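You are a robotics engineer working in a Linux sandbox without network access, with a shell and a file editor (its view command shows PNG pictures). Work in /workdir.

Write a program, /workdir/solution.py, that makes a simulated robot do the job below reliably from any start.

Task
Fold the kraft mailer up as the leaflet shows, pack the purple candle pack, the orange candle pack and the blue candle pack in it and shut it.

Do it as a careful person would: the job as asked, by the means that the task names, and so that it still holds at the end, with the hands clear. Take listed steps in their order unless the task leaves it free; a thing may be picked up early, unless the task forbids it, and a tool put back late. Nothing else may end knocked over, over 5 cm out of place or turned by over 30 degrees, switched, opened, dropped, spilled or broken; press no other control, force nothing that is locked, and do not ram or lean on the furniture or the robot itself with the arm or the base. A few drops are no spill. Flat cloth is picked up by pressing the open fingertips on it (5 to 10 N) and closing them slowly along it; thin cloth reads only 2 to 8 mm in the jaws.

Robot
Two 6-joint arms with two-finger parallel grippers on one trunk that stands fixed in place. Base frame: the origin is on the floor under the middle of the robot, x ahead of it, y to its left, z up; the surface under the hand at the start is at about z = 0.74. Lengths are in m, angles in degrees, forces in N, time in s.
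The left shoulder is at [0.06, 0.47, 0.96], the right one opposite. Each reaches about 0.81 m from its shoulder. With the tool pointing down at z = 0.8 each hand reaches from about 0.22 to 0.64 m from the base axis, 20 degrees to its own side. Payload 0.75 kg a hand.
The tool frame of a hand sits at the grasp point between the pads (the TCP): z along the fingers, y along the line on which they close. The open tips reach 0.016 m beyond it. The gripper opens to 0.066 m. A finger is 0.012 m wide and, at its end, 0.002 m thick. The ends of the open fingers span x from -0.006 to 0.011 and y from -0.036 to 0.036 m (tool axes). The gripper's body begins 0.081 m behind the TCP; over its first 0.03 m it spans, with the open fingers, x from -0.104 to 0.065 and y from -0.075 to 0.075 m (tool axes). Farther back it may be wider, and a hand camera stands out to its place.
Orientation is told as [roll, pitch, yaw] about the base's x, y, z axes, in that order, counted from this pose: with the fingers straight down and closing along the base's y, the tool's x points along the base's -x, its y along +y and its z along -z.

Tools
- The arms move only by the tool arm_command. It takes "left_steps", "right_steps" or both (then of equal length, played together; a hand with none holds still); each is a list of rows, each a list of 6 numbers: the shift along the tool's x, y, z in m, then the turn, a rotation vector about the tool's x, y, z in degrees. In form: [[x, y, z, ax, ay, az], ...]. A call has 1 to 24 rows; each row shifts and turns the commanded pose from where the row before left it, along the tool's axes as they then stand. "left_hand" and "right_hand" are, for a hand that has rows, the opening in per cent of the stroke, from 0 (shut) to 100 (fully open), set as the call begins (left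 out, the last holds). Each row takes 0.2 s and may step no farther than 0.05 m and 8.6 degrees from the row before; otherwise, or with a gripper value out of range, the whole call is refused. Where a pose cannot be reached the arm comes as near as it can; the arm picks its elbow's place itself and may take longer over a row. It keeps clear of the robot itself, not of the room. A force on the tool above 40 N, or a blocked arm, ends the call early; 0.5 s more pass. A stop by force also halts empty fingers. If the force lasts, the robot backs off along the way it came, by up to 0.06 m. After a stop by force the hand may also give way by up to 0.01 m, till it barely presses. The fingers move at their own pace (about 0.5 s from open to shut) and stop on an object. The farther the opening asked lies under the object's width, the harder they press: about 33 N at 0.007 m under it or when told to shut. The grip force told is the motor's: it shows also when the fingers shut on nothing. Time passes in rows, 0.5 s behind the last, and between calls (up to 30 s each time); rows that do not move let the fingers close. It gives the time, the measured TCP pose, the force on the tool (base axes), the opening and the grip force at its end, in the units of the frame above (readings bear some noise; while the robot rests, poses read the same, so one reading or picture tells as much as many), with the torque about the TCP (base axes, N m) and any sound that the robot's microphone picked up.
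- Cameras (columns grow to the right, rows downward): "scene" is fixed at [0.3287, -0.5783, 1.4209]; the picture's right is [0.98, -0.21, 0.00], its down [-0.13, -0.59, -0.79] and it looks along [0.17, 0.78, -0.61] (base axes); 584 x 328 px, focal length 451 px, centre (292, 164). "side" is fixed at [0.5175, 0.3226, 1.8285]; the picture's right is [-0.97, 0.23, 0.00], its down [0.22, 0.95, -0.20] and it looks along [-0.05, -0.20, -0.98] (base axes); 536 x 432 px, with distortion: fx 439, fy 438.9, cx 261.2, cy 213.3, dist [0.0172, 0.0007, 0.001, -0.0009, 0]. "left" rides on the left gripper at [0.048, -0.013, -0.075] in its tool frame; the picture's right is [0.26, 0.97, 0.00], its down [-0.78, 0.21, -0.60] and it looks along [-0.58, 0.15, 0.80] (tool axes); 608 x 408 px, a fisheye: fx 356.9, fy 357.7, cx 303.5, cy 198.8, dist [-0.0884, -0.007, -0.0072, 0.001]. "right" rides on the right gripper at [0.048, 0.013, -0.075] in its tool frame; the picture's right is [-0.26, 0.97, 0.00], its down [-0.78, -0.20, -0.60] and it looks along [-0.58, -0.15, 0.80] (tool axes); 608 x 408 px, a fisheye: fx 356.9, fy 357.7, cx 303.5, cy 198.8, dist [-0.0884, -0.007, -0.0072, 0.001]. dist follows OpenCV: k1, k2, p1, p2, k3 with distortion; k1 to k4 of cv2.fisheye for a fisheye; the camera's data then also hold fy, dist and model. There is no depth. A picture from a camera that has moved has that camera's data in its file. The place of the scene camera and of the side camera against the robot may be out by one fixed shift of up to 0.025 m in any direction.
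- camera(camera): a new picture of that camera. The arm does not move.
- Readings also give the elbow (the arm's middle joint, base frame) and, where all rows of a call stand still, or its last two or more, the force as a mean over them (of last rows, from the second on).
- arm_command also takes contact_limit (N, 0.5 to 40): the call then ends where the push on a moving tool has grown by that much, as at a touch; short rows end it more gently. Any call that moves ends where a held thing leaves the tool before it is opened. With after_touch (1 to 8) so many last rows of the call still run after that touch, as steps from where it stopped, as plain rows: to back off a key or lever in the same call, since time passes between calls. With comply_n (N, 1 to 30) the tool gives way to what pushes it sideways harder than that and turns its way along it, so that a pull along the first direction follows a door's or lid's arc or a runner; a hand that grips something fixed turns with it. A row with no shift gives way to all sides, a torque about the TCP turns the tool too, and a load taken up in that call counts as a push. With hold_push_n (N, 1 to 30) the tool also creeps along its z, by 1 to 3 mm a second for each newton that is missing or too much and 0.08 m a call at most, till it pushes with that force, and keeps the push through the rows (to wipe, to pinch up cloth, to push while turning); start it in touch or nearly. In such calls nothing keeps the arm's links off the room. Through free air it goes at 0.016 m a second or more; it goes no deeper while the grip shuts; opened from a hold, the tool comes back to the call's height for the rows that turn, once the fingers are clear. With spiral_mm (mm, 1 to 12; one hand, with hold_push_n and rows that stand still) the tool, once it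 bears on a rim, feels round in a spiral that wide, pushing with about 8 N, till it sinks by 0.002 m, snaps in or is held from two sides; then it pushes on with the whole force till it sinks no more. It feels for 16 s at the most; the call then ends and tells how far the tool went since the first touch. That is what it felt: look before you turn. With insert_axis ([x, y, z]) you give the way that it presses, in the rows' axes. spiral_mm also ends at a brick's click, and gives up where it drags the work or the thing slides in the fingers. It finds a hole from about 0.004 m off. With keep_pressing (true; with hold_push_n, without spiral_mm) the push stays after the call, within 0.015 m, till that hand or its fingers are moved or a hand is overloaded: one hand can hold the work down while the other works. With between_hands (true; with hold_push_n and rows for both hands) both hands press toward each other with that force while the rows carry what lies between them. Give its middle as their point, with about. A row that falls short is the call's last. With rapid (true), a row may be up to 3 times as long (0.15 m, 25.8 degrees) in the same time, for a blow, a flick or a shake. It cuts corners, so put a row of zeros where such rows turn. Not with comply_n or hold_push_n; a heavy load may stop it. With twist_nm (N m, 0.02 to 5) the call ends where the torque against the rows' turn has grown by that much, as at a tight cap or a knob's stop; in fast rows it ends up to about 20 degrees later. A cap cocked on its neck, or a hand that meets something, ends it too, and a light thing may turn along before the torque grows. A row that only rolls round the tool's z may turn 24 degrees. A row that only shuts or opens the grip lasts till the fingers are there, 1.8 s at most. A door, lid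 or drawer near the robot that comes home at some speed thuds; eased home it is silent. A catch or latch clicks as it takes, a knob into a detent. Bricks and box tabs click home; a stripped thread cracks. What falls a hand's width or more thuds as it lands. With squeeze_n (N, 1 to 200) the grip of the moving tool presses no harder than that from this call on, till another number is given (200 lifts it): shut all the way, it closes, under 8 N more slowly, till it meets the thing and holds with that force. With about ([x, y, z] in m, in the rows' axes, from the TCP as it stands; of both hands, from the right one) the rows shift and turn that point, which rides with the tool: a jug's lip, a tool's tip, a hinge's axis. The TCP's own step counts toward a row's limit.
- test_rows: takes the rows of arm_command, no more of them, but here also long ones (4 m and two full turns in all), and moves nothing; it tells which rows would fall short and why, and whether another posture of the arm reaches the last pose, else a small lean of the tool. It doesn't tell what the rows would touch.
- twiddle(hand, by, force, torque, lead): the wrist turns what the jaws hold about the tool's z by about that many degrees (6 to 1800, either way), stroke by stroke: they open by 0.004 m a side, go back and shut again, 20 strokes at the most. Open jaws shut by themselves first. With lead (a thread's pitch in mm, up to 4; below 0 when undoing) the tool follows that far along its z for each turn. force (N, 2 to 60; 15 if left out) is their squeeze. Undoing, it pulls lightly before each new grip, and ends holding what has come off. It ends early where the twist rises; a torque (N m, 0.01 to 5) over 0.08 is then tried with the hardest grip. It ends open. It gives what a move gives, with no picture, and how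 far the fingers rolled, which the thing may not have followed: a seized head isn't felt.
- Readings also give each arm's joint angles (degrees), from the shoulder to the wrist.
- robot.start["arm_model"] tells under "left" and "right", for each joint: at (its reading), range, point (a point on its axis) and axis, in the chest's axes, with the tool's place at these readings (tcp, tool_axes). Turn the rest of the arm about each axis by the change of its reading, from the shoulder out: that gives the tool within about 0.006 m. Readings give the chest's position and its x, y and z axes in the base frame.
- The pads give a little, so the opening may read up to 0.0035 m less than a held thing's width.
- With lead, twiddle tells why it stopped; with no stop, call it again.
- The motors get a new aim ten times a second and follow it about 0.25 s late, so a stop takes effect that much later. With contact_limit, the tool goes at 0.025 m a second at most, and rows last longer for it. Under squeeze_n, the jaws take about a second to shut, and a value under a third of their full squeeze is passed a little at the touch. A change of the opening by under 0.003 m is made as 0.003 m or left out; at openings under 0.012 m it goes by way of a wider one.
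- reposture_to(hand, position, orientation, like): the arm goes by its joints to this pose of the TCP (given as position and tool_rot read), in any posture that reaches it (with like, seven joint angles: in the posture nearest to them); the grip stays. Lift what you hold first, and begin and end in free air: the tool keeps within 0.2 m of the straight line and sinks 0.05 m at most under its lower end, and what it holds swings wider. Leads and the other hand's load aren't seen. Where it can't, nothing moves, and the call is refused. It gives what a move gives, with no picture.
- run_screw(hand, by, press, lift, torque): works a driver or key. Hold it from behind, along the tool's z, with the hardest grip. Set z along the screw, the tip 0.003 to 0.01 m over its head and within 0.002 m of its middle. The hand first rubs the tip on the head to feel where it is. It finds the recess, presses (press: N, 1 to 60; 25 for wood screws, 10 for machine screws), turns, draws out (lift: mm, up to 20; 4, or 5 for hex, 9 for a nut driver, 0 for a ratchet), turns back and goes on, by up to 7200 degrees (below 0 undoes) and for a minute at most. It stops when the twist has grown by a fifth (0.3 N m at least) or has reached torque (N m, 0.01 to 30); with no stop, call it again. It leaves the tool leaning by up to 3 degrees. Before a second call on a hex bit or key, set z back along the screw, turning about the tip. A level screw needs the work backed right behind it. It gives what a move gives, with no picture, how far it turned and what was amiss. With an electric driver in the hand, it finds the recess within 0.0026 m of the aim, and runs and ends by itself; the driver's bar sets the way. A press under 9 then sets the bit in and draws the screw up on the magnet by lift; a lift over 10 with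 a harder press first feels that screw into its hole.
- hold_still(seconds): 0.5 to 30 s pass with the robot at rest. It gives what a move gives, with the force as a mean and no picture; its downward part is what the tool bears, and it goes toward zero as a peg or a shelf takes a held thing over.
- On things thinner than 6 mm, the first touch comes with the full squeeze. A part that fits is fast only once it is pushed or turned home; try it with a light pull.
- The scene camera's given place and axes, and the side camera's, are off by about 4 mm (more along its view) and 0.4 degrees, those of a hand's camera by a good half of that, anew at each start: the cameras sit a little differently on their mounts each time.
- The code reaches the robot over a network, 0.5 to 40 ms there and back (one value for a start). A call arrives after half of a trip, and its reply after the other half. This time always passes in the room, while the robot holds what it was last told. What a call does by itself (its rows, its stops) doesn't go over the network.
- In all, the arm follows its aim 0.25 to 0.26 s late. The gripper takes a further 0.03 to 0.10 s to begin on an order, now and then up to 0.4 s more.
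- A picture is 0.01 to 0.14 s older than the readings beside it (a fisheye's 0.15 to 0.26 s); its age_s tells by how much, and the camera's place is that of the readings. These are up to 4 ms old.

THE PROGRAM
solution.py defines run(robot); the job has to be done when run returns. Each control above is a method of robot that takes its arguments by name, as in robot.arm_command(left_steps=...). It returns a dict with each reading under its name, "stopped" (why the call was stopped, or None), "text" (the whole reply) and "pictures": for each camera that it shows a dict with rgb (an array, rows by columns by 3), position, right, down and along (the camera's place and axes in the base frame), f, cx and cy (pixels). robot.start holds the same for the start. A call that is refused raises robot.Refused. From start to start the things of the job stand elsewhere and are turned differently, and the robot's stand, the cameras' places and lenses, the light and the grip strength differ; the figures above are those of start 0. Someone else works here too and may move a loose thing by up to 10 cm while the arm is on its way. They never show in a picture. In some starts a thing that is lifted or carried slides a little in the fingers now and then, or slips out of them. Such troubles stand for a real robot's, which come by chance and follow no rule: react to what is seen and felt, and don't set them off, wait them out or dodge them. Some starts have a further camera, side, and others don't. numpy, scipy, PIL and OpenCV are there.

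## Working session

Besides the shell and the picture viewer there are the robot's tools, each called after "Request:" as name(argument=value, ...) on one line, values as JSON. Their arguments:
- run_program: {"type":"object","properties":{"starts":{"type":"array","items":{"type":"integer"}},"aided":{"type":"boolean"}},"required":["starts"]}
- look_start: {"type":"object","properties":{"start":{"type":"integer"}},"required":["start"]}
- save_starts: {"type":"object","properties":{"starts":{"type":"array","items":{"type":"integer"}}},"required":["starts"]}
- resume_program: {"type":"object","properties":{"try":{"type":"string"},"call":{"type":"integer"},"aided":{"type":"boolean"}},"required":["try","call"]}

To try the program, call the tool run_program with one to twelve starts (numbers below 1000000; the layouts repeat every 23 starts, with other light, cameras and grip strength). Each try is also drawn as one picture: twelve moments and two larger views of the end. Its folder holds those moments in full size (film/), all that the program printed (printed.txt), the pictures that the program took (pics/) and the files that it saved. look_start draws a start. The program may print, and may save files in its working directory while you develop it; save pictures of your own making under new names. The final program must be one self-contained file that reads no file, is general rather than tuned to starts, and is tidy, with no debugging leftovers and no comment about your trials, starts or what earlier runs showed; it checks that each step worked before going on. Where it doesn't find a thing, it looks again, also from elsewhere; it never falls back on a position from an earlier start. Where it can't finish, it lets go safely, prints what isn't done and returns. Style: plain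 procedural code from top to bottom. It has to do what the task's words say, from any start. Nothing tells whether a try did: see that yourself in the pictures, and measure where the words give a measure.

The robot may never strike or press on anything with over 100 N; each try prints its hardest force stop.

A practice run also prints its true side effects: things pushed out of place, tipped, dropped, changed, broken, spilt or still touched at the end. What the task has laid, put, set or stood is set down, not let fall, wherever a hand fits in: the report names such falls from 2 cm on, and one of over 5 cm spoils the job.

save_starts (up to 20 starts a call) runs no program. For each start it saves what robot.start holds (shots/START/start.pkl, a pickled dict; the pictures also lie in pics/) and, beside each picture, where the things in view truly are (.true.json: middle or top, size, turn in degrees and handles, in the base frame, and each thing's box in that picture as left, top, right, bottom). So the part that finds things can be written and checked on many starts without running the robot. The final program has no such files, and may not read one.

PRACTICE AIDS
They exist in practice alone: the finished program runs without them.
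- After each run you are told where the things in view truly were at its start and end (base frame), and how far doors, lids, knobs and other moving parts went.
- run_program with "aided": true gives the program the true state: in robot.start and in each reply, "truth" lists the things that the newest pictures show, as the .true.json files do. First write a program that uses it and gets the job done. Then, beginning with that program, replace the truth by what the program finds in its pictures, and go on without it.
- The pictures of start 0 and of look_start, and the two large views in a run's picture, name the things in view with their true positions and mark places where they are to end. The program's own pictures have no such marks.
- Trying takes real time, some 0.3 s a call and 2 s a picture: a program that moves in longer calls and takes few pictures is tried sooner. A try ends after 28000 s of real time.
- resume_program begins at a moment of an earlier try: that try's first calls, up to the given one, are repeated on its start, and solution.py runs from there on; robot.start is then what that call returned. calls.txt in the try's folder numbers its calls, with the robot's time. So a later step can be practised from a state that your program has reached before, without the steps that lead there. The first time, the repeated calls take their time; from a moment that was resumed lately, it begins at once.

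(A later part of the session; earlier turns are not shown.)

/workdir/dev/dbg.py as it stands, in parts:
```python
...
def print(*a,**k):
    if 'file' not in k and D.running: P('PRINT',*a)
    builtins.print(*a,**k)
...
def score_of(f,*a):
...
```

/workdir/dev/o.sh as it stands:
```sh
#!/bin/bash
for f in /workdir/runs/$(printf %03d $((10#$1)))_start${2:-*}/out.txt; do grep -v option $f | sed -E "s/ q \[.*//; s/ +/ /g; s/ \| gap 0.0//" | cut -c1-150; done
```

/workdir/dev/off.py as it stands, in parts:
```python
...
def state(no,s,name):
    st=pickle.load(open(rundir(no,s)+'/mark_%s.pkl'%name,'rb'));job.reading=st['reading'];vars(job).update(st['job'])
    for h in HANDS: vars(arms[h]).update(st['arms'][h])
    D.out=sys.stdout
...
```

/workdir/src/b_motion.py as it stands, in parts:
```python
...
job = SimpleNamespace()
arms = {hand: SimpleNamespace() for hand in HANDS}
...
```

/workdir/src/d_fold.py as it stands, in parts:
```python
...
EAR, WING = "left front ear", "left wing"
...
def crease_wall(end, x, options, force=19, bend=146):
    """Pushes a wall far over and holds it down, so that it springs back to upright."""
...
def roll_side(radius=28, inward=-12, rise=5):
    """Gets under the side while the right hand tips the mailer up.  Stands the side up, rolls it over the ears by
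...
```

Request:
run_program(starts=[2,5,9,14,18,0,3,22], aided=true)

```text
start 2: the program ran to its end; ended at 731 s after 534 calls; force stops 0; side effects: none; picture: runs/085_start2/film.png
truly, at the start (base frame, m): kraft mailer middle [0.355, 0.121, 0.741], turned -125.0 degrees; candle pack middle [0.317, -0.311, 0.787], turned -90.0 degrees; kraft mailer inside top [0.358, 0.119, 0.743], turned -125.0 degrees; candle pack middle [0.381, -0.311, 0.787], turned -90.0 degrees; candle pack middle [0.445, -0.311, 0.787], turned -90.0 degrees; order rack middle [0.381, -0.311, 0.756], turned -90.0 degrees; kraft mailer right outer wall middle [0.278, 0.009, 0.741], turned to -0.0 degrees (shut 90.0, open 0.0); kraft mailer right front ear middle [0.215, 0.067, 0.741], turned to -0.0 degrees (shut 90.0, open 0.0); kraft mailer right wall top middle [0.257, -0.021, 0.741], turned to -0.0 degrees (shut 90.0, open 0.0); kraft mailer front wall middle [0.284, 0.17, 0.741], turned to 0.0 degrees (shut 90.0, open 0.0); kraft mailer right back ear middle [0.355, -0.029, 0.741], turned to 0.0 degrees (shut 90.0, open 0.0); kraft mailer right inner wall middle [0.237, -0.05, 0.741], turned to 0.0 degrees (shut 90.0, open 0.0); kraft mailer back wall middle [0.426, 0.072, 0.741], turned to -0.0 degrees (shut 90.0, open 0.0); kraft mailer right lid wing middle [0.43, -0.072, 0.741], turned to 0.0 degrees (shut 90.0, open 0.0); red t-shirt middle [0.67, -0.457, 0.767], its own corners (two of the hem, then the upper outer ends) [[0.644, -0.534, 0.745], [0.567, -0.38, 0.745], [0.695, -0.393, 0.745], [0.683, -0.478, 0.745]], the middle of its top edge [0.697, -0.39, 0.746], 19% lying open; kraft mailer left front ear middle [0.355, 0.271, 0.741], turned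 to -0.0 degrees (shut 90.0, open 0.0)
truly, at the end (base frame, m): kraft mailer middle [0.442, 0.212, 0.741], turned -100.0 degrees; candle pack middle [0.317, -0.311, 0.787], turned -90.0 degrees; kraft mailer inside top [0.446, 0.211, 0.743], turned -100.0 degrees; candle pack middle [0.381, -0.311, 0.787], turned -90.0 degrees; candle pack middle [0.445, -0.311, 0.787], turned -90.0 degrees; kraft mailer right lid wing middle [0.478, 0.087, 0.859], turned to 0.1 degrees (shut 90.0, open 0.0); kraft mailer left lid wing middle [0.521, 0.316, 0.859], turned to -0.2 degrees (shut 90.0, open 0.0); kraft mailer tuck flap middle [0.497, 0.202, 0.94], turned to 0.1 degrees (shut 90.0, open 0.0); kraft mailer left front ear middle [0.428, 0.312, 0.774], turned to 99.9 degrees (shut 90.0, open 0.0); kraft mailer lid middle [0.499, 0.202, 0.859], turned to 6.8 degrees (shut 90.0, open 0.0); kraft mailer left back ear middle [0.492, 0.302, 0.775], turned to 95.7 degrees (shut 90.0, open 0.0); kraft mailer right front ear middle [0.36, 0.102, 0.772], turned to -11.8 degrees (shut 90.0, open 0.0); kraft mailer right back ear middle [0.484, 0.08, 0.772], turned to -20.4 degrees (shut 90.0, open 0.0); kraft mailer right inner wall middle [0.405, 0.008, 0.742], turned to 0.2 degrees (shut 90.0, open 0.0); kraft mailer right wall top middle [0.411, 0.043, 0.742], turned to 1.0 degrees (shut 90.0, open 0.0); kraft mailer left outer wall middle [0.467, 0.346, 0.742], turned to 0.0 degrees (shut 90.0, open 0.0)
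truly, parts that move: kraft mailer right outer wall turns from 90 (shut) to 0 (open) degrees: -0 at the start, -3.2 to 2.4 on the way, 0.1 at the end; kraft mailer right front ear turns from 90 (shut) to 0 (open) degrees: -0 at the start, -26.4 to 0.1 on the way, -11.8 at the end; kraft mailer right wall top turns from 90 (shut) to 0 (open) degrees: -0 at the start, -0 to 2.3 on the way, 1 at the end; kraft mailer front wall turns from 90 (shut) to 0 (open) degrees: 0 at the start, -0.1 to 147.5 on the way, 87 at the end; kraft mailer right back ear turns from 90 (shut) to 0 (open) degrees: 0 at the start, -43.6 to 0.9 on the way, -20.4 at the end; kraft mailer right inner wall turns from 90 (shut) to 0 (open) degrees: 0 at the start, 0 to 0.2 on the way, 0.2 at the end; kraft mailer back wall turns from 90 (shut) to 0 (open) degrees: -0 at the start, -0 to 152.2 on the way, 84.9 at the end; kraft mailer right lid wing turns from 90 (shut) to 0 (open) degrees: 0 at the start, -0.1 to 0.6 on the way, 0.1 at the end
Trouble with rolling a side over: the left hand finds no room to work.

start 5: the program ran to its end; ended at 996 s after 722 calls; force stops 1, the hardest at 43 N; side effects: mailer right roll is still touched; mailer right inner is still touched; picture: runs/085_start5/film.png
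truly, at the start (base frame, m): kraft mailer middle [0.409, 0.261, 0.741], turned -60.0 degrees; candle pack middle [0.294, -0.068, 0.787], turned -105.0 degrees; kraft mailer inside top [0.413, 0.263, 0.743], turned -60.0 degrees; candle pack middle [0.356, -0.086, 0.787], turned -105.0 degrees; candle pack middle [0.418, -0.103, 0.787], turned -105.0 degrees; order rack middle [0.356, -0.086, 0.756], turned -105.0 degrees; kraft mailer front wall middle [0.335, 0.217, 0.741], turned to 0.0 degrees (shut 90.0, open 0.0); kraft mailer right front ear middle [0.398, 0.111, 0.741], turned to -0.0 degrees (shut 90.0, open 0.0); kraft mailer left front ear middle [0.273, 0.325, 0.741], turned to -0.0 degrees (shut 90.0, open 0.0); kraft mailer left outer wall middle [0.341, 0.378, 0.741], turned to -0.0 degrees (shut 90.0, open 0.0); kraft mailer back wall middle [0.484, 0.304, 0.741], turned to -0.0 degrees (shut 90.0, open 0.0); kraft mailer right inner wall middle [0.514, 0.082, 0.741], turned to 0.0 degrees (shut 90.0, open 0.0); kraft mailer right outer wall middle [0.478, 0.143, 0.741], turned to -0.0 degrees (shut 90.0, open 0.0); kraft mailer left wall top middle [0.323, 0.409, 0.741], turned to 0.0 degrees (shut 90.0, open 0.0); kraft mailer right wall top middle [0.496, 0.112, 0.741], turned to 0.0 degrees (shut 90.0, open 0.0); kraft mailer left back ear middle [0.42, 0.411, 0.741], turned to 0.0 degrees (shut 90.0, open 0.0)
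truly, at the end (base frame, m): kraft mailer middle [0.335, 0.226, 0.848], turned 39.0 degrees; candle pack middle [0.294, -0.068, 0.787], turned -105.0 degrees; kraft mailer inside top [0.332, 0.225, 0.851], turned 39.0 degrees; candle pack middle [0.356, -0.086, 0.787], turned -105.0 degrees; candle pack middle [0.418, -0.103, 0.787], turned -105.0 degrees; kraft mailer right wall top middle [0.4, 0.229, 0.991], turned to -1.1 degrees (shut 90.0, open 0.0); kraft mailer right outer wall middle [0.39, 0.246, 0.961], turned to 49.8 degrees (shut 90.0, open 0.0); kraft mailer right inner wall middle [0.411, 0.213, 1.021], turned to -1.0 degrees (shut 90.0, open 0.0); kraft mailer right front ear middle [0.405, 0.226, 0.928], turned to 99.3 degrees (shut 90.0, open 0.0); kraft mailer right back ear middle [0.351, 0.236, 0.956], turned to 90.2 degrees (shut 90.0, open 0.0); kraft mailer right lid wing middle [0.336, 0.166, 1.012], turned to -11.4 degrees (shut 90.0, open 0.0); kraft mailer front wall middle [0.384, 0.188, 0.839], turned to 90.4 degrees (shut 90.0, open 0.0); kraft mailer tuck flap middle [0.296, 0.05, 0.944], turned to -1.4 degrees (shut 90.0, open 0.0); kraft mailer back wall middle [0.286, 0.204, 0.883], turned to 88.3 degrees (shut 90.0, open 0.0); kraft mailer lid middle [0.29, 0.125, 0.915], turned to 5.9 degrees (shut 90.0, open 0.0); order rack middle [0.356, -0.086, 0.756], turned -105.0 degrees
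truly, parts that move: kraft mailer front wall turns from 90 (shut) to 0 (open) degrees: 0 at the start, 0 to 147.5 on the way, 90.4 at the end; kraft mailer right front ear turns from 90 (shut) to 0 (open) degrees: -0 at the start, -36.3 to 172 on the way, 99.3 at the end; kraft mailer left front ear turns from 90 (shut) to 0 (open) degrees: -0 at the start, -27.7 to 172 on the way, 89.5 at the end; kraft mailer left outer wall turns from 90 (shut) to 0 (open) degrees: -0 at the start, -0.1 to 90.6 on the way, 89.6 at the end; kraft mailer back wall turns from 90 (shut) to 0 (open) degrees: -0 at the start, -0 to 148.7 on the way, 88.3 at the end; kraft mailer right inner wall turns from 90 (shut) to 0 (open) degrees: 0 at the start, -9.1 to 9.1 on the way, -1 at the end; kraft mailer right outer wall turns from 90 (shut) to 0 (open) degrees: -0 at the start, -0 to 91.1 on the way, 49.8 at the end; kraft mailer left wall top turns from 90 (shut) to 0 (open) degrees: 0 at the start, 0 to 98.8 on the way, 92.9 at the end
Trouble with rolling a side over: the arm was stopped: stopped in row 2 (left hand): the force on the tool passed its limit at 43 N (the readings are from after the stop); the commanded pose is now the measured one.

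start 9: the program ran to its end; ended at 946 s after 635 calls; force stops 1, the hardest at 40 N; side effects: none; picture: runs/085_start9/film.png
truly, at the start (base frame, m): kraft mailer middle [0.378, 0.242, 0.741], turned -66.0 degrees; candle pack middle [0.287, -0.087, 0.787], turned -96.0 degrees; kraft mailer inside top [0.381, 0.244, 0.743], turned -66.0 degrees; candle pack middle [0.35, -0.094, 0.787], turned -96.0 degrees; candle pack middle [0.414, -0.101, 0.787], turned -96.0 degrees; order rack middle [0.35, -0.094, 0.756], turned -96.0 degrees; kraft mailer right front ear middle [0.35, 0.095, 0.741], turned to -0.0 degrees (shut 90.0, open 0.0); kraft mailer right inner wall middle [0.461, 0.053, 0.741], turned to 0.0 degrees (shut 90.0, open 0.0); kraft mailer right wall top middle [0.447, 0.085, 0.741], turned to 0.0 degrees (shut 90.0, open 0.0); kraft mailer front wall middle [0.299, 0.207, 0.741], turned to 0.0 degrees (shut 90.0, open 0.0); kraft mailer right outer wall middle [0.433, 0.118, 0.741], turned to -0.0 degrees (shut 90.0, open 0.0); kraft mailer back wall middle [0.457, 0.277, 0.741], turned to -0.0 degrees (shut 90.0, open 0.0); kraft mailer left front ear middle [0.25, 0.321, 0.741], turned to -0.0 degrees (shut 90.0, open 0.0); kraft mailer left outer wall middle [0.323, 0.367, 0.741], turned to -0.0 degrees (shut 90.0, open 0.0); kraft mailer right back ear middle [0.506, 0.163, 0.741], turned to 0.0 degrees (shut 90.0, open 0.0); kraft mailer left back ear middle [0.405, 0.39, 0.741], turned to 0.0 degrees (shut 90.0, open 0.0)
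truly, at the end (base frame, m): kraft mailer middle [0.386, 0.134, 0.741], turned 79.0 degrees; candle pack middle [0.287, -0.087, 0.787], turned -96.0 degrees; kraft mailer inside top [0.383, 0.135, 0.743], turned 79.0 degrees; candle pack middle [0.35, -0.094, 0.787], turned -96.0 degrees; candle pack middle [0.414, -0.101, 0.787], turned -96.0 degrees; kraft mailer right lid wing middle [0.351, 0.257, 0.86], turned to -20.4 degrees (shut 90.0, open 0.0); kraft mailer left lid wing middle [0.315, 0.03, 0.859], turned to 0.4 degrees (shut 90.0, open 0.0); kraft mailer right inner wall middle [0.418, 0.299, 0.822], turned to 1.2 degrees (shut 90.0, open 0.0); kraft mailer right wall top middle [0.414, 0.278, 0.794], turned to 1.1 degrees (shut 90.0, open 0.0); kraft mailer tuck flap middle [0.345, 0.142, 0.94], turned to 0.1 degrees (shut 90.0, open 0.0); kraft mailer left wall top middle [0.367, 0.035, 0.806], turned to 92.6 degrees (shut 90.0, open 0.0); kraft mailer right back ear middle [0.376, 0.239, 0.773], turned to 86.8 degrees (shut 90.0, open 0.0); kraft mailer right outer wall middle [0.41, 0.256, 0.767], turned to 50.5 degrees (shut 90.0, open 0.0); kraft mailer lid middle [0.337, 0.143, 0.859], turned to 6.1 degrees (shut 90.0, open 0.0); kraft mailer left outer wall middle [0.367, 0.032, 0.774], turned to 89.6 degrees (shut 90.0, open 0.0); kraft mailer left inner wall middle [0.368, 0.039, 0.774], turned to 86.8 degrees (shut 90.0, open 0.0)
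truly, parts that move: kraft mailer right front ear turns from 90 (shut) to 0 (open) degrees: -0 at the start, -33.7 to 172 on the way, 98.8 at the end; kraft mailer right inner wall turns from 90 (shut) to 0 (open) degrees: 0 at the start, -1.3 to 7.5 on the way, 1.2 at the end; kraft mailer right wall top turns from 90 (shut) to 0 (open) degrees: 0 at the start, 0 to 8.2 on the way, 1.1 at the end; kraft mailer front wall turns from 90 (shut) to 0 (open) degrees: 0 at the start, 0 to 145.4 on the way, 90.6 at the end; kraft mailer right outer wall turns from 90 (shut) to 0 (open) degrees: -0 at the start, -1 to 91 on the way, 50.5 at the end; kraft mailer back wall turns from 90 (shut) to 0 (open) degrees: -0 at the start, -0 to 148.3 on the way, 89.2 at the end; kraft mailer left front ear turns from 90 (shut) to 0 (open) degrees: -0 at the start, -22.2 to 172 on the way, 89.5 at the end; kraft mailer left outer wall turns from 90 (shut) to 0 (open) degrees: -0 at the start, -0 to 90.6 on the way, 89.6 at the end
Trouble with rolling a side over: the arm was stopped: stopped in row 8 (left hand): the force on the tool passed its limit at 40 N (the readings are from after the stop); the commanded pose is now the measured one.

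start 14: the program ran to its end; ended at 1194 s after 780 calls; force stops 0; side effects: order pack0 is still touched; picture: runs/085_start14/film.png
truly, at the start (base frame, m): kraft mailer middle [0.46, 0.298, 0.741], turned -55.0 degrees; candle pack middle [0.396, -0.132, 0.787], turned -30.0 degrees; kraft mailer inside top [0.463, 0.301, 0.743], turned -55.0 degrees; candle pack middle [0.429, -0.077, 0.787], turned -30.0 degrees; candle pack middle [0.461, -0.021, 0.787], turned -30.0 degrees; order rack middle [0.429, -0.077, 0.756], turned -30.0 degrees; kraft mailer front wall middle [0.389, 0.249, 0.741], turned to 0.0 degrees (shut 90.0, open 0.0); kraft mailer left front ear middle [0.319, 0.352, 0.741], turned to -0.0 degrees (shut 90.0, open 0.0); kraft mailer right front ear middle [0.46, 0.148, 0.741], turned to -0.0 degrees (shut 90.0, open 0.0); kraft mailer left outer wall middle [0.383, 0.41, 0.741], turned to -0.0 degrees (shut 90.0, open 0.0); kraft mailer right outer wall middle [0.537, 0.186, 0.741], turned to -0.0 degrees (shut 90.0, open 0.0); kraft mailer left wall top middle [0.362, 0.44, 0.741], turned to 0.0 degrees (shut 90.0, open 0.0); kraft mailer back wall middle [0.531, 0.348, 0.741], turned to -0.0 degrees (shut 90.0, open 0.0); kraft mailer right wall top middle [0.557, 0.157, 0.741], turned to 0.0 degrees (shut 90.0, open 0.0); kraft mailer left inner wall middle [0.342, 0.469, 0.741], turned to 0.0 degrees (shut 90.0, open 0.0); kraft mailer left back ear middle [0.46, 0.449, 0.741], turned to 0.0 degrees (shut 90.0, open 0.0)
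truly, at the end (base frame, m): kraft mailer middle [0.372, 0.285, 0.741], turned -73.0 degrees; candle pack middle [0.388, -0.087, 0.933], turned -99.0 degrees; kraft mailer inside top [0.376, 0.286, 0.743], turned -73.0 degrees; candle pack middle [0.43, -0.08, 0.787], turned -31.0 degrees; candle pack middle [0.462, -0.026, 0.787], turned -31.0 degrees; kraft mailer tuck flap middle [0.413, 0.298, 0.94], turned to 0.1 degrees (shut 90.0, open 0.0); kraft mailer right lid wing middle [0.423, 0.208, 0.857], turned to 96.5 degrees (shut 90.0, open 0.0); kraft mailer lid middle [0.42, 0.3, 0.859], turned to 5.3 degrees (shut 90.0, open 0.0); kraft mailer right wall top middle [0.402, 0.189, 0.807], turned to 89.4 degrees (shut 90.0, open 0.0); kraft mailer right inner wall middle [0.401, 0.193, 0.775], turned to 89.9 degrees (shut 90.0, open 0.0); kraft mailer right outer wall middle [0.403, 0.186, 0.774], turned to 89.6 degrees (shut 90.0, open 0.0); order rack middle [0.43, -0.081, 0.756], turned -31.0 degrees; kraft mailer right back ear middle [0.431, 0.198, 0.773], turned to 89.5 degrees (shut 90.0, open 0.0); kraft mailer right front ear middle [0.373, 0.181, 0.773], turned to 89.5 degrees (shut 90.0, open 0.0); kraft mailer left lid wing middle [0.386, 0.411, 0.859], turned to -0.8 degrees (shut 90.0, open 0.0); kraft mailer back wall middle [0.424, 0.301, 0.774], turned to 89.7 degrees (shut 90.0, open 0.0)
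truly, parts that move: kraft mailer front wall turns from 90 (shut) to 0 (open) degrees: 0 at the start, 0 to 147.3 on the way, 89.6 at the end; kraft mailer left front ear turns from 90 (shut) to 0 (open) degrees: -0 at the start, -27.2 to 172 on the way, 89.5 at the end; kraft mailer right front ear turns from 90 (shut) to 0 (open) degrees: -0 at the start, -25.7 to 172 on the way, 89.5 at the end; kraft mailer left outer wall turns from 90 (shut) to 0 (open) degrees: -0 at the start, -0.3 to 90.6 on the way, 89.6 at the end; kraft mailer right outer wall turns from 90 (shut) to 0 (open) degrees: -0 at the start, -1.1 to 90.4 on the way, 89.6 at the end; kraft mailer left wall top turns from 90 (shut) to 0 (open) degrees: 0 at the start, 0 to 99 on the way, 91.5 at the end; kraft mailer back wall turns from 90 (shut) to 0 (open) degrees: -0 at the start, -0 to 149.8 on the way, 89.7 at the end; kraft mailer right wall top turns from 90 (shut) to 0 (open) degrees: 0 at the start, 0 to 98.7 on the way, 89.4 at the end
Trouble with packing a candle pack: the mailer is not where it was.

start 18: the program ran to its end; ended at 886 s after 621 calls; force stops 1, the hardest at 40 N; side effects: none; picture: runs/085_start18/film.png
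truly, at the start (base frame, m): kraft mailer middle [0.335, 0.27, 0.741], turned -73.0 degrees; candle pack middle [0.419, -0.102, 0.787], turned 96.0 degrees; kraft mailer inside top [0.339, 0.272, 0.743], turned -73.0 degrees; candle pack middle [0.355, -0.109, 0.787], turned 96.0 degrees; candle pack middle [0.291, -0.116, 0.787], turned 96.0 degrees; order rack middle [0.355, -0.109, 0.756], turned 96.0 degrees; kraft mailer back wall middle [0.418, 0.296, 0.741], turned to -0.0 degrees (shut 90.0, open 0.0); kraft mailer right back ear middle [0.453, 0.177, 0.741], turned to 0.0 degrees (shut 90.0, open 0.0); kraft mailer lid middle [0.499, 0.32, 0.741], turned to -0.0 degrees (shut 90.0, open 0.0); kraft mailer right outer wall middle [0.375, 0.14, 0.741], turned to -0.0 degrees (shut 90.0, open 0.0); kraft mailer right lid wing middle [0.533, 0.209, 0.741], turned to 0.0 degrees (shut 90.0, open 0.0); kraft mailer right inner wall middle [0.395, 0.072, 0.741], turned to 0.0 degrees (shut 90.0, open 0.0); kraft mailer right wall top middle [0.385, 0.106, 0.741], turned to 0.0 degrees (shut 90.0, open 0.0); kraft mailer front wall middle [0.253, 0.245, 0.741], turned to -0.0 degrees (shut 90.0, open 0.0); kraft mailer left back ear middle [0.381, 0.414, 0.741], turned to 0.0 degrees (shut 90.0, open 0.0); kraft mailer right front ear middle [0.29, 0.127, 0.741], turned to -0.0 degrees (shut 90.0, open 0.0)
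truly, at the end (base frame, m): kraft mailer middle [0.399, 0.111, 0.741], turned 82.0 degrees; candle pack middle [0.418, -0.104, 0.787], turned 96.0 degrees; kraft mailer inside top [0.395, 0.111, 0.743], turned 82.0 degrees; candle pack middle [0.355, -0.11, 0.787], turned 96.0 degrees; candle pack middle [0.291, -0.117, 0.787], turned 96.0 degrees; kraft mailer left lid wing middle [0.334, 0.003, 0.859], turned to 0.3 degrees (shut 90.0, open 0.0); kraft mailer right lid wing middle [0.368, 0.232, 0.859], turned to 0.9 degrees (shut 90.0, open 0.0); kraft mailer right inner wall middle [0.426, 0.292, 0.807], turned to 0.9 degrees (shut 90.0, open 0.0); kraft mailer tuck flap middle [0.359, 0.117, 0.939], turned to 0.2 degrees (shut 90.0, open 0.0); kraft mailer left wall top middle [0.385, 0.011, 0.806], turned to 91.4 degrees (shut 90.0, open 0.0); kraft mailer right wall top middle [0.422, 0.266, 0.785], turned to 0.7 degrees (shut 90.0, open 0.0); kraft mailer lid middle [0.351, 0.118, 0.859], turned to 6.5 degrees (shut 90.0, open 0.0); kraft mailer left outer wall middle [0.384, 0.008, 0.774], turned to 89.6 degrees (shut 90.0, open 0.0); kraft mailer right back ear middle [0.384, 0.215, 0.773], turned to 86.4 degrees (shut 90.0, open 0.0); kraft mailer left inner wall middle [0.385, 0.015, 0.774], turned to 88.0 degrees (shut 90.0, open 0.0); kraft mailer right outer wall middle [0.418, 0.238, 0.762], turned to 38.9 degrees (shut 90.0, open 0.0)
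truly, parts that move: kraft mailer back wall turns from 90 (shut) to 0 (open) degrees: -0 at the start, -0 to 149.6 on the way, 89.5 at the end; kraft mailer right back ear turns from 90 (shut) to 0 (open) degrees: 0 at the start, -33.2 to 146.5 on the way, 86.4 at the end; kraft mailer lid turns from 90 (shut) to 0 (open) degrees: -0 at the start, -0.2 to 6.9 on the way, 6.5 at the end; kraft mailer right outer wall turns from 90 (shut) to 0 (open) degrees: -0 at the start, -2.8 to 77.4 on the way, 38.9 at the end; kraft mailer right lid wing turns from 90 (shut) to 0 (open) degrees: 0 at the start, 0 to 0.9 on the way, 0.9 at the end; kraft mailer right inner wall turns from 90 (shut) to 0 (open) degrees: 0 at the start, -11.7 to 7.9 on the way, 0.9 at the end; kraft mailer right wall top turns from 90 (shut) to 0 (open) degrees: 0 at the start, -11.8 to 8.6 on the way, 0.7 at the end; kraft mailer front wall turns from 90 (shut) to 0 (open) degrees: -0 at the start, -0 to 148 on the way, 91 at the end
Trouble with rolling a side over: the arm was stopped: stopped in row 9 (left hand): the arm was blocked; the commanded pose is now the measured one.

start 0: the program ran to its end; ended at 782 s after 582 calls; force stops 0; side effects: none; picture: runs/085_start0/film.png
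truly, at the start (base frame, m): kraft mailer middle [0.428, 0.267, 0.741], turned -56.0 degrees; candle pack middle [0.304, -0.091, 0.787], turned -89.0 degrees; kraft mailer inside top [0.431, 0.269, 0.743], turned -56.0 degrees; candle pack middle [0.368, -0.09, 0.787], turned -89.0 degrees; candle pack middle [0.432, -0.089, 0.787], turned -89.0 degrees; kraft mailer front wall middle [0.356, 0.218, 0.741], turned to 0.0 degrees (shut 90.0, open 0.0); kraft mailer left front ear middle [0.288, 0.322, 0.741], turned to -0.0 degrees (shut 90.0, open 0.0); kraft mailer right front ear middle [0.427, 0.117, 0.741], turned to -0.0 degrees (shut 90.0, open 0.0); kraft mailer left outer wall middle [0.352, 0.379, 0.741], turned to -0.0 degrees (shut 90.0, open 0.0); kraft mailer right outer wall middle [0.504, 0.154, 0.741], turned to -0.0 degrees (shut 90.0, open 0.0); kraft mailer back wall middle [0.5, 0.315, 0.741], turned to -0.0 degrees (shut 90.0, open 0.0); kraft mailer left wall top middle [0.332, 0.409, 0.741], turned to 0.0 degrees (shut 90.0, open 0.0); order rack middle [0.368, -0.09, 0.756], turned -89.0 degrees; kraft mailer right wall top middle [0.524, 0.124, 0.741], turned to 0.0 degrees (shut 90.0, open 0.0); kraft mailer left back ear middle [0.429, 0.417, 0.741], turned to 0.0 degrees (shut 90.0, open 0.0); kraft mailer right back ear middle [0.568, 0.212, 0.741], turned to 0.0 degrees (shut 90.0, open 0.0)
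truly, at the end (base frame, m): kraft mailer middle [0.396, 0.238, 0.742], turned -93.0 degrees; candle pack middle [0.304, -0.091, 0.787], turned -89.0 degrees; kraft mailer inside top [0.4, 0.238, 0.743], turned -93.0 degrees; candle pack middle [0.368, -0.09, 0.787], turned -89.0 degrees; candle pack middle [0.432, -0.089, 0.787], turned -89.0 degrees; kraft mailer left lid wing middle [0.455, 0.351, 0.859], turned to -1.1 degrees (shut 90.0, open 0.0); kraft mailer right lid wing middle [0.446, 0.12, 0.859], turned to -11.6 degrees (shut 90.0, open 0.0); kraft mailer tuck flap middle [0.441, 0.236, 0.94], turned to 0.1 degrees (shut 90.0, open 0.0); kraft mailer left front ear middle [0.37, 0.336, 0.774], turned to 98.9 degrees (shut 90.0, open 0.0); kraft mailer lid middle [0.448, 0.235, 0.859], turned to 6.7 degrees (shut 90.0, open 0.0); kraft mailer left back ear middle [0.433, 0.334, 0.773], turned to 95.7 degrees (shut 90.0, open 0.0); kraft mailer left outer wall middle [0.404, 0.374, 0.742], turned to -0.0 degrees (shut 90.0, open 0.0); kraft mailer left wall top middle [0.407, 0.41, 0.742], turned to 1.0 degrees (shut 90.0, open 0.0); kraft mailer right front ear middle [0.326, 0.12, 0.772], turned to -17.7 degrees (shut 90.0, open 0.0); kraft mailer left inner wall middle [0.409, 0.445, 0.743], turned to 1.1 degrees (shut 90.0, open 0.0); kraft mailer right back ear middle [0.45, 0.112, 0.772], turned to -15.3 degrees (shut 90.0, open 0.0)
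truly, parts that move: kraft mailer front wall turns from 90 (shut) to 0 (open) degrees: 0 at the start, 0 to 145 on the way, 86.4 at the end; kraft mailer left front ear turns from 90 (shut) to 0 (open) degrees: -0 at the start, -21.6 to 172 on the way, 98.9 at the end; kraft mailer right front ear turns from 90 (shut) to 0 (open) degrees: -0 at the start, -34.8 to 0.5 on the way, -17.7 at the end; kraft mailer left outer wall turns from 90 (shut) to 0 (open) degrees: -0 at the start, -0 to 0.1 on the way, -0 at the end; kraft mailer right outer wall turns from 90 (shut) to 0 (open) degrees: -0 at the start, -0 to 1.6 on the way, 0.3 at the end; kraft mailer back wall turns from 90 (shut) to 0 (open) degrees: -0 at the start, -0 to 149.4 on the way, 88.2 at the end; kraft mailer left wall top turns from 90 (shut) to 0 (open) degrees: 0 at the start, 0 to 1.3 on the way, 1 at the end; kraft mailer right wall top turns from 90 (shut) to 0 (open) degrees: 0 at the start, 0 to 1 on the way, 0.9 at the end
Trouble with rolling a side over: the left hand finds no room to work.

start 3: the program ran to its end; ended at 770 s after 543 calls; force stops 0; side effects: none; picture: runs/085_start3/film.png
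truly, at the start (base frame, m): kraft mailer middle [0.362, 0.038, 0.741], turned -51.0 degrees; candle pack middle [0.321, -0.263, 0.787], turned -179.0 degrees; kraft mailer inside top [0.365, 0.041, 0.743], turned -51.0 degrees; candle pack middle [0.322, -0.327, 0.787], turned -179.0 degrees; candle pack middle [0.324, -0.391, 0.787], turned -179.0 degrees; kraft mailer front wall middle [0.295, -0.016, 0.741], turned to 0.0 degrees (shut 90.0, open 0.0); order rack middle [0.322, -0.327, 0.756], turned -179.0 degrees; kraft mailer left front ear middle [0.218, 0.08, 0.741], turned to -0.0 degrees (shut 90.0, open 0.0); kraft mailer right front ear middle [0.374, -0.112, 0.741], turned to -0.0 degrees (shut 90.0, open 0.0); kraft mailer left outer wall middle [0.277, 0.144, 0.741], turned to -0.0 degrees (shut 90.0, open 0.0); red t-shirt middle [0.67, -0.457, 0.767], its own corners (two of the hem, then the upper outer ends) [[0.644, -0.534, 0.745], [0.567, -0.38, 0.745], [0.695, -0.393, 0.745], [0.683, -0.478, 0.745]], the middle of its top edge [0.697, -0.39, 0.746], 19% lying open; kraft mailer right outer wall middle [0.448, -0.067, 0.741], turned to -0.0 degrees (shut 90.0, open 0.0); kraft mailer back wall middle [0.43, 0.093, 0.741], turned to -0.0 degrees (shut 90.0, open 0.0); kraft mailer left wall top middle [0.254, 0.171, 0.741], turned to -0.0 degrees (shut 90.0, open 0.0); plastic tray middle [0.65, -0.47, 0.758], turned -90.0 degrees; kraft mailer left back ear middle [0.35, 0.188, 0.741], turned to 0.0 degrees (shut 90.0, open 0.0)
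truly, at the end (base frame, m): kraft mailer middle [0.386, 0.237, 0.741], turned -94.0 degrees; candle pack middle [0.321, -0.263, 0.787], turned -179.0 degrees; kraft mailer inside top [0.389, 0.237, 0.743], turned -94.0 degrees; candle pack middle [0.322, -0.327, 0.787], turned -179.0 degrees; candle pack middle [0.324, -0.391, 0.787], turned -179.0 degrees; kraft mailer left lid wing middle [0.441, 0.35, 0.859], turned to -0.9 degrees (shut 90.0, open 0.0); kraft mailer right lid wing middle [0.427, 0.118, 0.859], turned to 0.0 degrees (shut 90.0, open 0.0); kraft mailer tuck flap middle [0.425, 0.235, 0.939], turned to 0.2 degrees (shut 90.0, open 0.0); kraft mailer left front ear middle [0.36, 0.335, 0.774], turned to 99.0 degrees (shut 90.0, open 0.0); kraft mailer lid middle [0.434, 0.234, 0.859], turned to 6.4 degrees (shut 90.0, open 0.0); kraft mailer left back ear middle [0.422, 0.333, 0.773], turned to 95.5 degrees (shut 90.0, open 0.0); kraft mailer right front ear middle [0.318, 0.118, 0.772], turned to -10.9 degrees (shut 90.0, open 0.0); kraft mailer left wall top middle [0.396, 0.409, 0.742], turned to 1.0 degrees (shut 90.0, open 0.0); kraft mailer left outer wall middle [0.394, 0.373, 0.742], turned to 0.0 degrees (shut 90.0, open 0.0); kraft mailer left inner wall middle [0.398, 0.444, 0.743], turned to 1.0 degrees (shut 90.0, open 0.0); kraft mailer right back ear middle [0.439, 0.111, 0.773], turned to -18.4 degrees (shut 90.0, open 0.0)
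truly, parts that move: kraft mailer front wall turns from 90 (shut) to 0 (open) degrees: 0 at the start, 0 to 147 on the way, 87.6 at the end; kraft mailer left front ear turns from 90 (shut) to 0 (open) degrees: -0 at the start, -26.4 to 172 on the way, 99 at the end; kraft mailer right front ear turns from 90 (shut) to 0 (open) degrees: -0 at the start, -24.9 to 0.6 on the way, -10.9 at the end; kraft mailer left outer wall turns from 90 (shut) to 0 (open) degrees: -0 at the start, -0 to 0.2 on the way, 0 at the end; kraft mailer right outer wall turns from 90 (shut) to 0 (open) degrees: -0 at the start, -0.6 to 3 on the way, 0 at the end; kraft mailer back wall turns from 90 (shut) to 0 (open) degrees: -0 at the start, -0 to 150.9 on the way, 89.9 at the end; kraft mailer left wall top turns from 90 (shut) to 0 (open) degrees: -0 at the start, -0 to 1.2 on the way, 1 at the end; kraft mailer left back ear turns from 90 (shut) to 0 (open) degrees: 0 at the start, -39 to 161.6 on the way, 95.5 at the end
Trouble with rolling a side over: the left hand finds no room to work.

start 22: the program ran to its end; ended at 1491 s after 992 calls; force stops 0; side effects: none; picture: runs/085_start22/film.png
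truly, at the start (base frame, m): kraft mailer middle [0.385, 0.007, 0.741], turned -55.0 degrees; candle pack middle [0.293, -0.28, 0.787], turned -102.0 degrees; kraft mailer inside top [0.389, 0.009, 0.743], turned -55.0 degrees; candle pack middle [0.355, -0.292, 0.787], turned -102.0 degrees; candle pack middle [0.418, -0.305, 0.787], turned -102.0 degrees; order rack middle [0.355, -0.292, 0.756], turned -102.0 degrees; kraft mailer front wall middle [0.314, -0.043, 0.741], turned to 0.0 degrees (shut 90.0, open 0.0); kraft mailer left outer wall middle [0.308, 0.118, 0.741], turned to -0.0 degrees (shut 90.0, open 0.0); kraft mailer back wall middle [0.456, 0.056, 0.741], turned to -0.0 degrees (shut 90.0, open 0.0); kraft mailer left front ear middle [0.245, 0.06, 0.741], turned to -0.0 degrees (shut 90.0, open 0.0); kraft mailer left back ear middle [0.384, 0.157, 0.741], turned to 0.0 degrees (shut 90.0, open 0.0); kraft mailer left wall top middle [0.287, 0.148, 0.741], turned to 0.0 degrees (shut 90.0, open 0.0); kraft mailer left inner wall middle [0.267, 0.177, 0.741], turned to 0.0 degrees (shut 90.0, open 0.0); kraft mailer right outer wall middle [0.463, -0.105, 0.741], turned to -0.0 degrees (shut 90.0, open 0.0); kraft mailer right front ear middle [0.386, -0.144, 0.741], turned to -0.0 degrees (shut 90.0, open 0.0); kraft mailer lid middle [0.526, 0.104, 0.741], turned to -0.0 degrees (shut 90.0, open 0.0)
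truly, at the end (base frame, m): kraft mailer middle [0.4, 0.18, 0.741], turned -93.0 degrees; candle pack middle [0.411, 0.206, 0.784], turned -8.0 degrees; kraft mailer inside top [0.404, 0.18, 0.743], turned -93.0 degrees; candle pack middle [0.412, 0.212, 0.768], turned -7.0 degrees; candle pack middle [0.413, 0.21, 0.751], turned 173.0 degrees; kraft mailer left wall top middle [0.405, 0.28, 0.807], turned to 86.9 degrees (shut 90.0, open 0.0); kraft mailer right wall top middle [0.395, 0.08, 0.806], turned to 91.6 degrees (shut 90.0, open 0.0); kraft mailer left lid wing middle [0.406, 0.27, 0.78], turned to 95.0 degrees (shut 90.0, open 0.0); kraft mailer left outer wall middle [0.405, 0.284, 0.774], turned to 89.6 degrees (shut 90.0, open 0.0); kraft mailer left inner wall middle [0.405, 0.277, 0.775], turned to 92.7 degrees (shut 90.0, open 0.0); kraft mailer left front ear middle [0.374, 0.282, 0.773], turned to 89.5 degrees (shut 90.0, open 0.0); kraft mailer left back ear middle [0.434, 0.279, 0.772], turned to 89.5 degrees (shut 90.0, open 0.0); kraft mailer lid middle [0.4, 0.18, 0.804], turned to 91.3 degrees (shut 90.0, open 0.0); kraft mailer right outer wall middle [0.395, 0.077, 0.774], turned to 89.6 degrees (shut 90.0, open 0.0); kraft mailer right lid wing middle [0.397, 0.089, 0.78], turned to 92.4 degrees (shut 90.0, open 0.0); kraft mailer right inner wall middle [0.395, 0.084, 0.774], turned to 87.8 degrees (shut 90.0, open 0.0)
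truly, parts that move: kraft mailer front wall turns from 90 (shut) to 0 (open) degrees: 0 at the start, 0 to 147.5 on the way, 89.2 at the end; kraft mailer left outer wall turns from 90 (shut) to 0 (open) degrees: -0 at the start, -0.3 to 90.5 on the way, 89.6 at the end; kraft mailer back wall turns from 90 (shut) to 0 (open) degrees: -0 at the start, -0 to 152.4 on the way, 91.2 at the end; kraft mailer left front ear turns from 90 (shut) to 0 (open) degrees: -0 at the start, -27.7 to 172 on the way, 89.5 at the end; kraft mailer left back ear turns from 90 (shut) to 0 (open) degrees: 0 at the start, -44 to 162.7 on the way, 89.5 at the end; kraft mailer left wall top turns from 90 (shut) to 0 (open) degrees: 0 at the start, 0 to 99.1 on the way, 86.9 at the end; kraft mailer left inner wall turns from 90 (shut) to 0 (open) degrees: 0 at the start, 0 to 110.8 on the way, 92.7 at the end; kraft mailer right outer wall turns from 90 (shut) to 0 (open) degrees: -0 at the start, -0.3 to 90.4 on the way, 89.6 at the end
```

```bash
cd /workdir; for s in 2 0 3; do echo == $s; dev/o.sh 085 $s | grep -v " look " | sed -n '/MARK ears$/,$p' | cut -c1-130|head -5; done; for s in 5 9 18; do echo == $s; dev/o.sh 085 $s | grep -v " look " | sed -n '/MARK turned/,$p' | cut -c1-130;  grep -A6 "MARK ears2" runs/085_start$s/out.txt | grep option; done
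```

```text
== 2
#510 t705 MARK ears
#523 t721 clamp r 64 -54 52 | err 3 -1 0 | F -4 2 27 | gap 2.4
#523 t721 PRINT Trouble with rolling a side over: the left hand finds no room to work.
#534 t731 [47] LOOK (446 219 -100) d(2 1 1) E(-0 1 -0) 569 0.73 ba*=91/85 Lou=-1/0 Lto=2 Lin=1 4s
#534 t731 FAILED Trouble('rolling a side over did not work') achieve:1829 < fold_side:1927 < do_job:1992 < guarded:2115
== 0
#556 t751 MARK ears
#571 t770 clamp r 60 -56 50 | err 0 -0 -0 | F 2 -0 27 | gap 2.3
#571 t770 PRINT Trouble with rolling a side over: the left hand finds no room to work.
#582 t782 [50] LOOK (392 241 -93) d(-2 -3 1) E(0 0 0) 728 0.88 Lou=2/-0 Lto=-0/1 Lin=-0/1 Rwi*=0/-12 5s
#582 t782 FAILED Trouble('rolling a side over did not work') achieve:1829 < fold_side:1927 < do_job:1992 < guarded:2115
== 3
#518 t743 MARK ears
#532 t760 clamp r 50 -59 47 | err -0 -2 -1 | F -14 7 28 | gap 2.0
#532 t760 PRINT Trouble with rolling a side over: the left hand finds no room to work.
#543 t770 [46] LOOK (390 235 -94) d(2 -2 1) E(2 1 0) 800 0.96 Lou=1/0 Lto=1/1 Lin=1/1 5s
#543 t770 FAILED Trouble('rolling a side over did not work') achieve:1829 < fold_side:1927 < do_job:1992 < guarded:2115
== 5
#618 t848 MARK turned
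#630 t861 clamp r 30 -58 45 | err 0 -1 -1 | F -10 -7 25 | gap 2.1
#639 t876 ear l -74 39 20 | err -9 -6 1 | F -5 -6 0
#641 t884 [58] ~held (383 170 85) Lbaea=152 Lwi=-12
#649 t892 [59] LOOK (389 169 85) d(1 1 0) E(-1 1 -0) 383 0.93 ba=90/89 Lbaea=88 Lwi*=0/-12 2s
#660 t913 ear l -67 -53 44 | err 3 1 4 | F -0 1 0 | gap 8.7
#661 t913 [61] ~held (385 170 84) Lfrea=172
#669 t922 [62] LOOK (391 168 84) d(-0 -2 1) E(-1 0 0) 352 0.81 fr=90/90 Lfrea=96/99 Lwi*=0/-12 2s
#669 t922 MARK ears2
#686 t950 over l -99 -24 73 | err -24 -6 9 | F -17 12 21 | gap 56.8
#687 t950 [64] ~over (386 164 88) Lfrea=114 Lbaea=113 Lwi=-12 Lou=91 Lto=10 Lin=-5
#689 t953 !! arm_command stopped in row 2 (left hand): the force on the tool passed its limit at 43 N (the readings are from after
#689 t953 PRINT Trouble with rolling a side over: the arm was stopped: stopped in row 2 (left hand): the force on the tool passed 
#704 t969 [65] LOOK FAILED (392 165 84) d(0 0 -0) E(65 -61 -13) TILT51 143 0.31 Lwi*=0/-12 Lou=0/45 Lto=0/1 Lin=0/1 4s
#715 t984 [66] LOOK FAILED (392 165 84) d(0 0 -0) E(50 -58 -45) TILT67 126 0.12 Lwi*=0/-12 Lou=0/50 Lto=0/-1 Lin=0/-1 9s
#722 t996 [67] LOOK FAILED (392 165 84) d(0 0 -0) E(50 -58 -45) TILT67 174 0.11 Lwi*=0/-11 Lou=0/50 Lto=0/-1 Lin=0/-1 13s
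#722 t996 real 1452
#669 t922   option (-22, 18, 0) card -11 arm -inf
#669 t922   option (-14, 6, 180) card -4 arm 8
== 9
#551 t818 MARK turned
#562 t831 clamp r 30 -55 46 | err 1 0 -0 | F -4 -1 27 | gap 2.3
#570 t846 ear l -81 36 21 | err -15 -9 2 | F -7 -1 6
#572 t854 [56] ~held (386 164 85) Lbaea=155 Lwi=-20
#579 t863 [57] LOOK (390 166 85) d(2 1 -0) E(2 0 -1) 261 0.91 ba=90/89 Lbaea=85 Lwi*=0/-20 1s
#589 t882 ear l -70 -51 42 | err -0 2 2 | F -1 2 -1 | gap 9.2
#590 t882 [59] ~held (386 164 84) Lfrea=172
#597 t892 [60] LOOK (388 166 84) d(-1 1 1) E(-1 1 0) 263 0.77 fr=89/91 Lfrea=96/99 Lwi*=0/-20 2s
#597 t892 MARK ears2
#614 t920 over l -105 -29 60 | err -30 -9 -3 | F -15 7 10 | gap 54.7
#615 t920 [62] ~over (386 164 85) Lfrea=112 Lbaea=111 Lou=91
#617 t925 over l -106 -29 55 | err -37 -12 11 | F -21 13 20 | gap 39.8
#618 t925 [63] ~over (386 164 85) Lfrea=111 Lbaea=111 Lou=91
#621 t928 !! arm_command stopped in row 8 (left hand): the force on the tool passed its limit at 40 N (the readings are from after
#621 t930 PRINT Trouble with rolling a side over: the arm was stopped: stopped in row 8 (left hand): the force on the tool passed 
#635 t946 [64] LOOK (390 135 79) d(28 -4 5) E(1 -0 -0) 366 0.89 Lwi*=0/-20 Lou=51/50 Lto=-1/1 Lin=4/1 3s
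#635 t946 FAILED Trouble('rolling a side over did not work') achieve:1829 < fold_side:1927 < do_job:1994 < guarded:2115
#635 t946 real 1279
#597 t892   option (-22, 18, 0) card -13 arm -inf
#597 t892   option (-14, 6, 180) card -3 arm 8
#597 t892   option (-14, 12, 180) card -3 arm 6
== 18
#534 t761 MARK turned
#546 t775 clamp r 31 -55 45 | err 1 0 -1 | F -7 -5 25 | gap 2.2
#555 t791 ear l -78 36 20 | err -12 -9 1 | F -6 -11 -1
#557 t798 [50] ~held (395 157 85) Lfrea=-11 Lbaea=146
#565 t807 [51] LOOK (390 166 85) d(-0 -1 -0) E(2 2 -0) 510 0.95 ba=89/89 Lbaea=84 2s
#574 t826 ear l -70 -50 41 | err 0 4 1 | F -1 3 -2 | gap 9.7
#575 t826 [53] ~held (395 157 85) Lfrea=172
#583 t835 [54] LOOK (390 164 85) d(-1 -1 -0) E(1 0 -0) 489 0.96 fr=93/90 Lfrea=97/99 3s
#583 t835 MARK ears2
#603 t868 over l -108 -28 54 | err -32 -8 -8 | F -16 7 5 | gap 54.0
#604 t868 [56] ~over (397 145 87) TILT7 ba=96 Lbaea=88 Lou=77 Lto=-10 Lin=-12
#606 t870 !! arm_command stopped in row 9 (left hand): the arm was blocked; the commanded pose is now the measured one ['stopped i
#606 t873 PRINT Trouble with rolling a side over: the arm was stopped: stopped in row 9 (left hand): the arm was blocked; the comm
#619 t886 [57] LOOK (395 117 82) d(44 -9 3) E(2 -0 -0) 718 0.93 Lou=39/39 Lto=-0/1 Lin=0/1 5s
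#619 t886 FAILED Trouble('rolling a side over did not work') achieve:1829 < fold_side:1927 < do_job:1994 < guarded:2115
#619 t886 real 1246
#583 t835   option (-22, 18, 0) card -9 arm -inf
#583 t835   option (-14, 6, 180) card -5 arm 8
#583 t835   option (-14, 12, 180) card -4 arm 6
```

```bash
cd /workdir; cat > /tmp/s1.py <<'E'
import sys;sys.path.insert(0,'/workdir/dev');import off;from off import *
state(83,2,'back')
off.choose=survey
job.folds.update({'back':75,'lid':1,WING:-2})
for x in (-70,-85):
  print('x',x)
  try: crease_wall('back',x,product((64,58,52),(35,),(128,135,142,150),(0,)))
  except Trouble: pass
E
OMP_NUM_THREADS=1 python3 /tmp/s1.py; grep -h -A1 "~swung" runs/08[12]*/out.txt | grep -E "ba=" | cut -c1-120
```

```text
x -70
(64, 35, 128, 0) 0 stage 2 lid | arm far0
(64, 35, 135, 0) -1 stage 2 left wing | arm far0
(64, 35, 142, 0) -3 stage 2 left wing | arm 0 q2=70@0 / -10 q5=-115@0
(64, 35, 150, 0) -8 stage 2 left wing | arm 7 q2=63@0 / -1 q5=-106@0
(58, 35, 128, 0) -0 stage 2 left wing | arm far0
(58, 35, 135, 0) -4 stage 2 left wing | arm -1 q2=71@0 / -13 q5=-118@0
(58, 35, 142, 0) -7 stage 2 left wing | arm 6 q2=64@0 / -4 q5=-109@0
(58, 35, 150, 0) -11 stage 2 left wing | arm 12 q2=58@0 / 4 q5=-101@0
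(52, 35, 128, 0) -5 stage 2 left wing | arm -2 q2=72@0 / -16 q5=-121@0
(52, 35, 135, 0) -8 stage 2 left wing | arm 6 q2=64@0 / -6 q5=-111@0
(52, 35, 142, 0) -10 stage 2 left wing | arm 11 q2=59@0 / 1 q5=-104@0
(52, 35, 150, 0) -14 stage 2 left wing | arm 16 q2=54@0 / 9 q5=-96@0
x -85
(64, 35, 128, 0) 1 stage 2 left wing | arm far0
(64, 35, 135, 0) -0 stage 2 left wing | arm far0
(64, 35, 142, 0) -4 stage 2 left wing | arm -0 q2=70@0 / -11 q5=-116@0
(64, 35, 150, 0) -7 stage 2 left wing | arm 7 q2=63@0 / -2 q5=-107@0
(58, 35, 128, 0) -1 stage 2 left wing | arm far0
(58, 35, 135, 0) -2 stage 2 left wing | arm -1 q2=71@0 / -14 q5=-119@0
(58, 35, 142, 0) -5 stage 2 left wing | arm 6 q2=64@0 / -6 q5=-111@0
(58, 35, 150, 0) -9 stage 2 left wing | arm 12 q2=58@0 / 3 q5=-102@0
(52, 35, 128, 0) -2 stage 2 left wing | arm -2 q2=72@0 / -16 q5=-121@0
(52, 35, 135, 0) -4 stage 2 left wing | arm 6 q2=64@0 / -7 q5=-112@0
(52, 35, 142, 0) -7 stage 2 left wing | arm 11 q2=59@0 / -0 q5=-105@0
(52, 35, 150, 0) -11 stage 2 left wing | arm 16 q2=54@0 / 8 q5=-97@0
#423 t519 [31] ~swung (401 239 -93)  ba=135 li=6
#432 t530 [32] LOOK  (397 242 -93) d(-2 -3 1) E(1 -0 -0) 628 0.98 ba=76/76 li=2/1 Lwi=-2/-2 3s
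#371 t495 [25] ~swung (383 242 -92)  ba=135 li=7
#380 t504 [26] LOOK  (391 241 -92) d(-0 -6 2) E(1 1 0) 705 0.98 ba=73/73 li=1/0 Lwi=-4/-3 2s
#361 t505 [27] ~swung (382 234 -101)  ba=134 li=8
#369 t515 [28] LOOK  (383 238 -100) d(-0 -3 1) E(1 -1 1) 306 0.96 ba=74/74 li=0/1 Lwi=0/-2 2s
#398 t528 [25] ~swung (384 243 -92)  ba=136 li=6
#407 t538 [26] LOOK  (392 242 -93) d(-0 -4 1) E(1 1 -1) 688 0.99 ba=76/76 li=2/1 Lwi=-3/-2 3s
#344 t502 [25] ~swung (393 234 -93)  ba=135 li=7
#352 t512 [26] LOOK  (394 241 -93) d(0 -3 1) E(-2 3 0) 433 0.99 ba=76/76 li=1/1 Lwi=-3/-2 2s
#415 t528 [29] ~swung (392 240 -93)  ba=134 li=7
#424 t539 [30] LOOK  (397 239 -93) d(-1 -2 1) E(2 2 -0) 701 0.98 ba=75/75 li=1/1 Lwi=-2/-1 3s
```

```bash
cd /workdir; cat > /tmp/s2.py <<'E'
import sys;sys.path.insert(0,'/workdir/dev');import off;from off import *
for s in (0,3):
  state(85,s,'ears');job.pinned=False
  r=score_of(clamp_front,(50,60,40));print(s,r[:2],{k:round(v) for k,v in job.folds.items() if abs(v)>.5});arms['right'].goal=r[2]
  keep=off.choose;off.choose=survey
  for lid in (job.folds['lid'],1):
    job.folds['lid']=lid
    try: roll_side()
    except Trouble: pass
  off.choose=keep
E
OMP_NUM_THREADS=1 python3 /tmp/s2.py
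```

```text
0 (8, (60, 50)) {'front': 87, 'back': 89, 'lid': 9, 'left front ear': 98, 'left back ear': 97, 'left wing': 1, 'right front ear': -17, 'right back ear': -14}
(-22, 18, 0) -14 stage 20 lid | arm 6 table@1 / -73 q6=-248@19
(-22, 14, 0) -22 stage 20 tuck | arm 7 table@2 / -63 q6=-238@19
(-14, 6, 180) -5 stage 21 left front ear | arm -48 q6=-223@19 / -25 q4=200@19
(-14, 12, 180) -5 stage 21 left front ear | arm -58 q6=-233@19 / -34 q4=209@19
(-22, 18, 0) -4 stage 21 left front ear | arm 6 table@1 / -73 q6=-248@19
(-22, 14, 0) -11 stage 20 lid | arm 7 table@2 / -63 q6=-238@19
(-14, 6, 180) -5 stage 21 left front ear | arm -48 q6=-223@19 / -25 q4=200@19
(-14, 12, 180) -5 stage 21 left front ear | arm -58 q6=-233@19 / -34 q4=209@19
3 (8, (50, 50)) {'front': 88, 'back': 91, 'lid': 6, 'left front ear': 100, 'left back ear': 96, 'left wing': -2, 'right front ear': -11, 'right back ear': -16}
(-22, 18, 0) -15 stage 20 lid | arm 6 straight@17 / -73 q6=-248@19
(-22, 14, 0) -22 stage 20 tuck | arm 7 table@1 / -63 q6=-238@19
(-14, 6, 180) -5 stage 20 lid | arm -48 q6=-223@19 / -25 q4=200@19
(-14, 12, 180) -5 stage 22 left front ear | arm -58 q6=-233@19 / -34 q4=209@19
(-22, 18, 0) -8 stage 19 lid | arm 6 straight@17 / -73 q6=-248@19
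(-22, 14, 0) -16 stage 20 lid | arm 7 table@1 / -63 q6=-238@19
(-14, 6, 180) -5 stage 22 left front ear | arm -48 q6=-223@19 / -25 q4=200@19
(-14, 12, 180) -5 stage 22 left front ear | arm -58 q6=-233@19 / -34 q4=209@19
```

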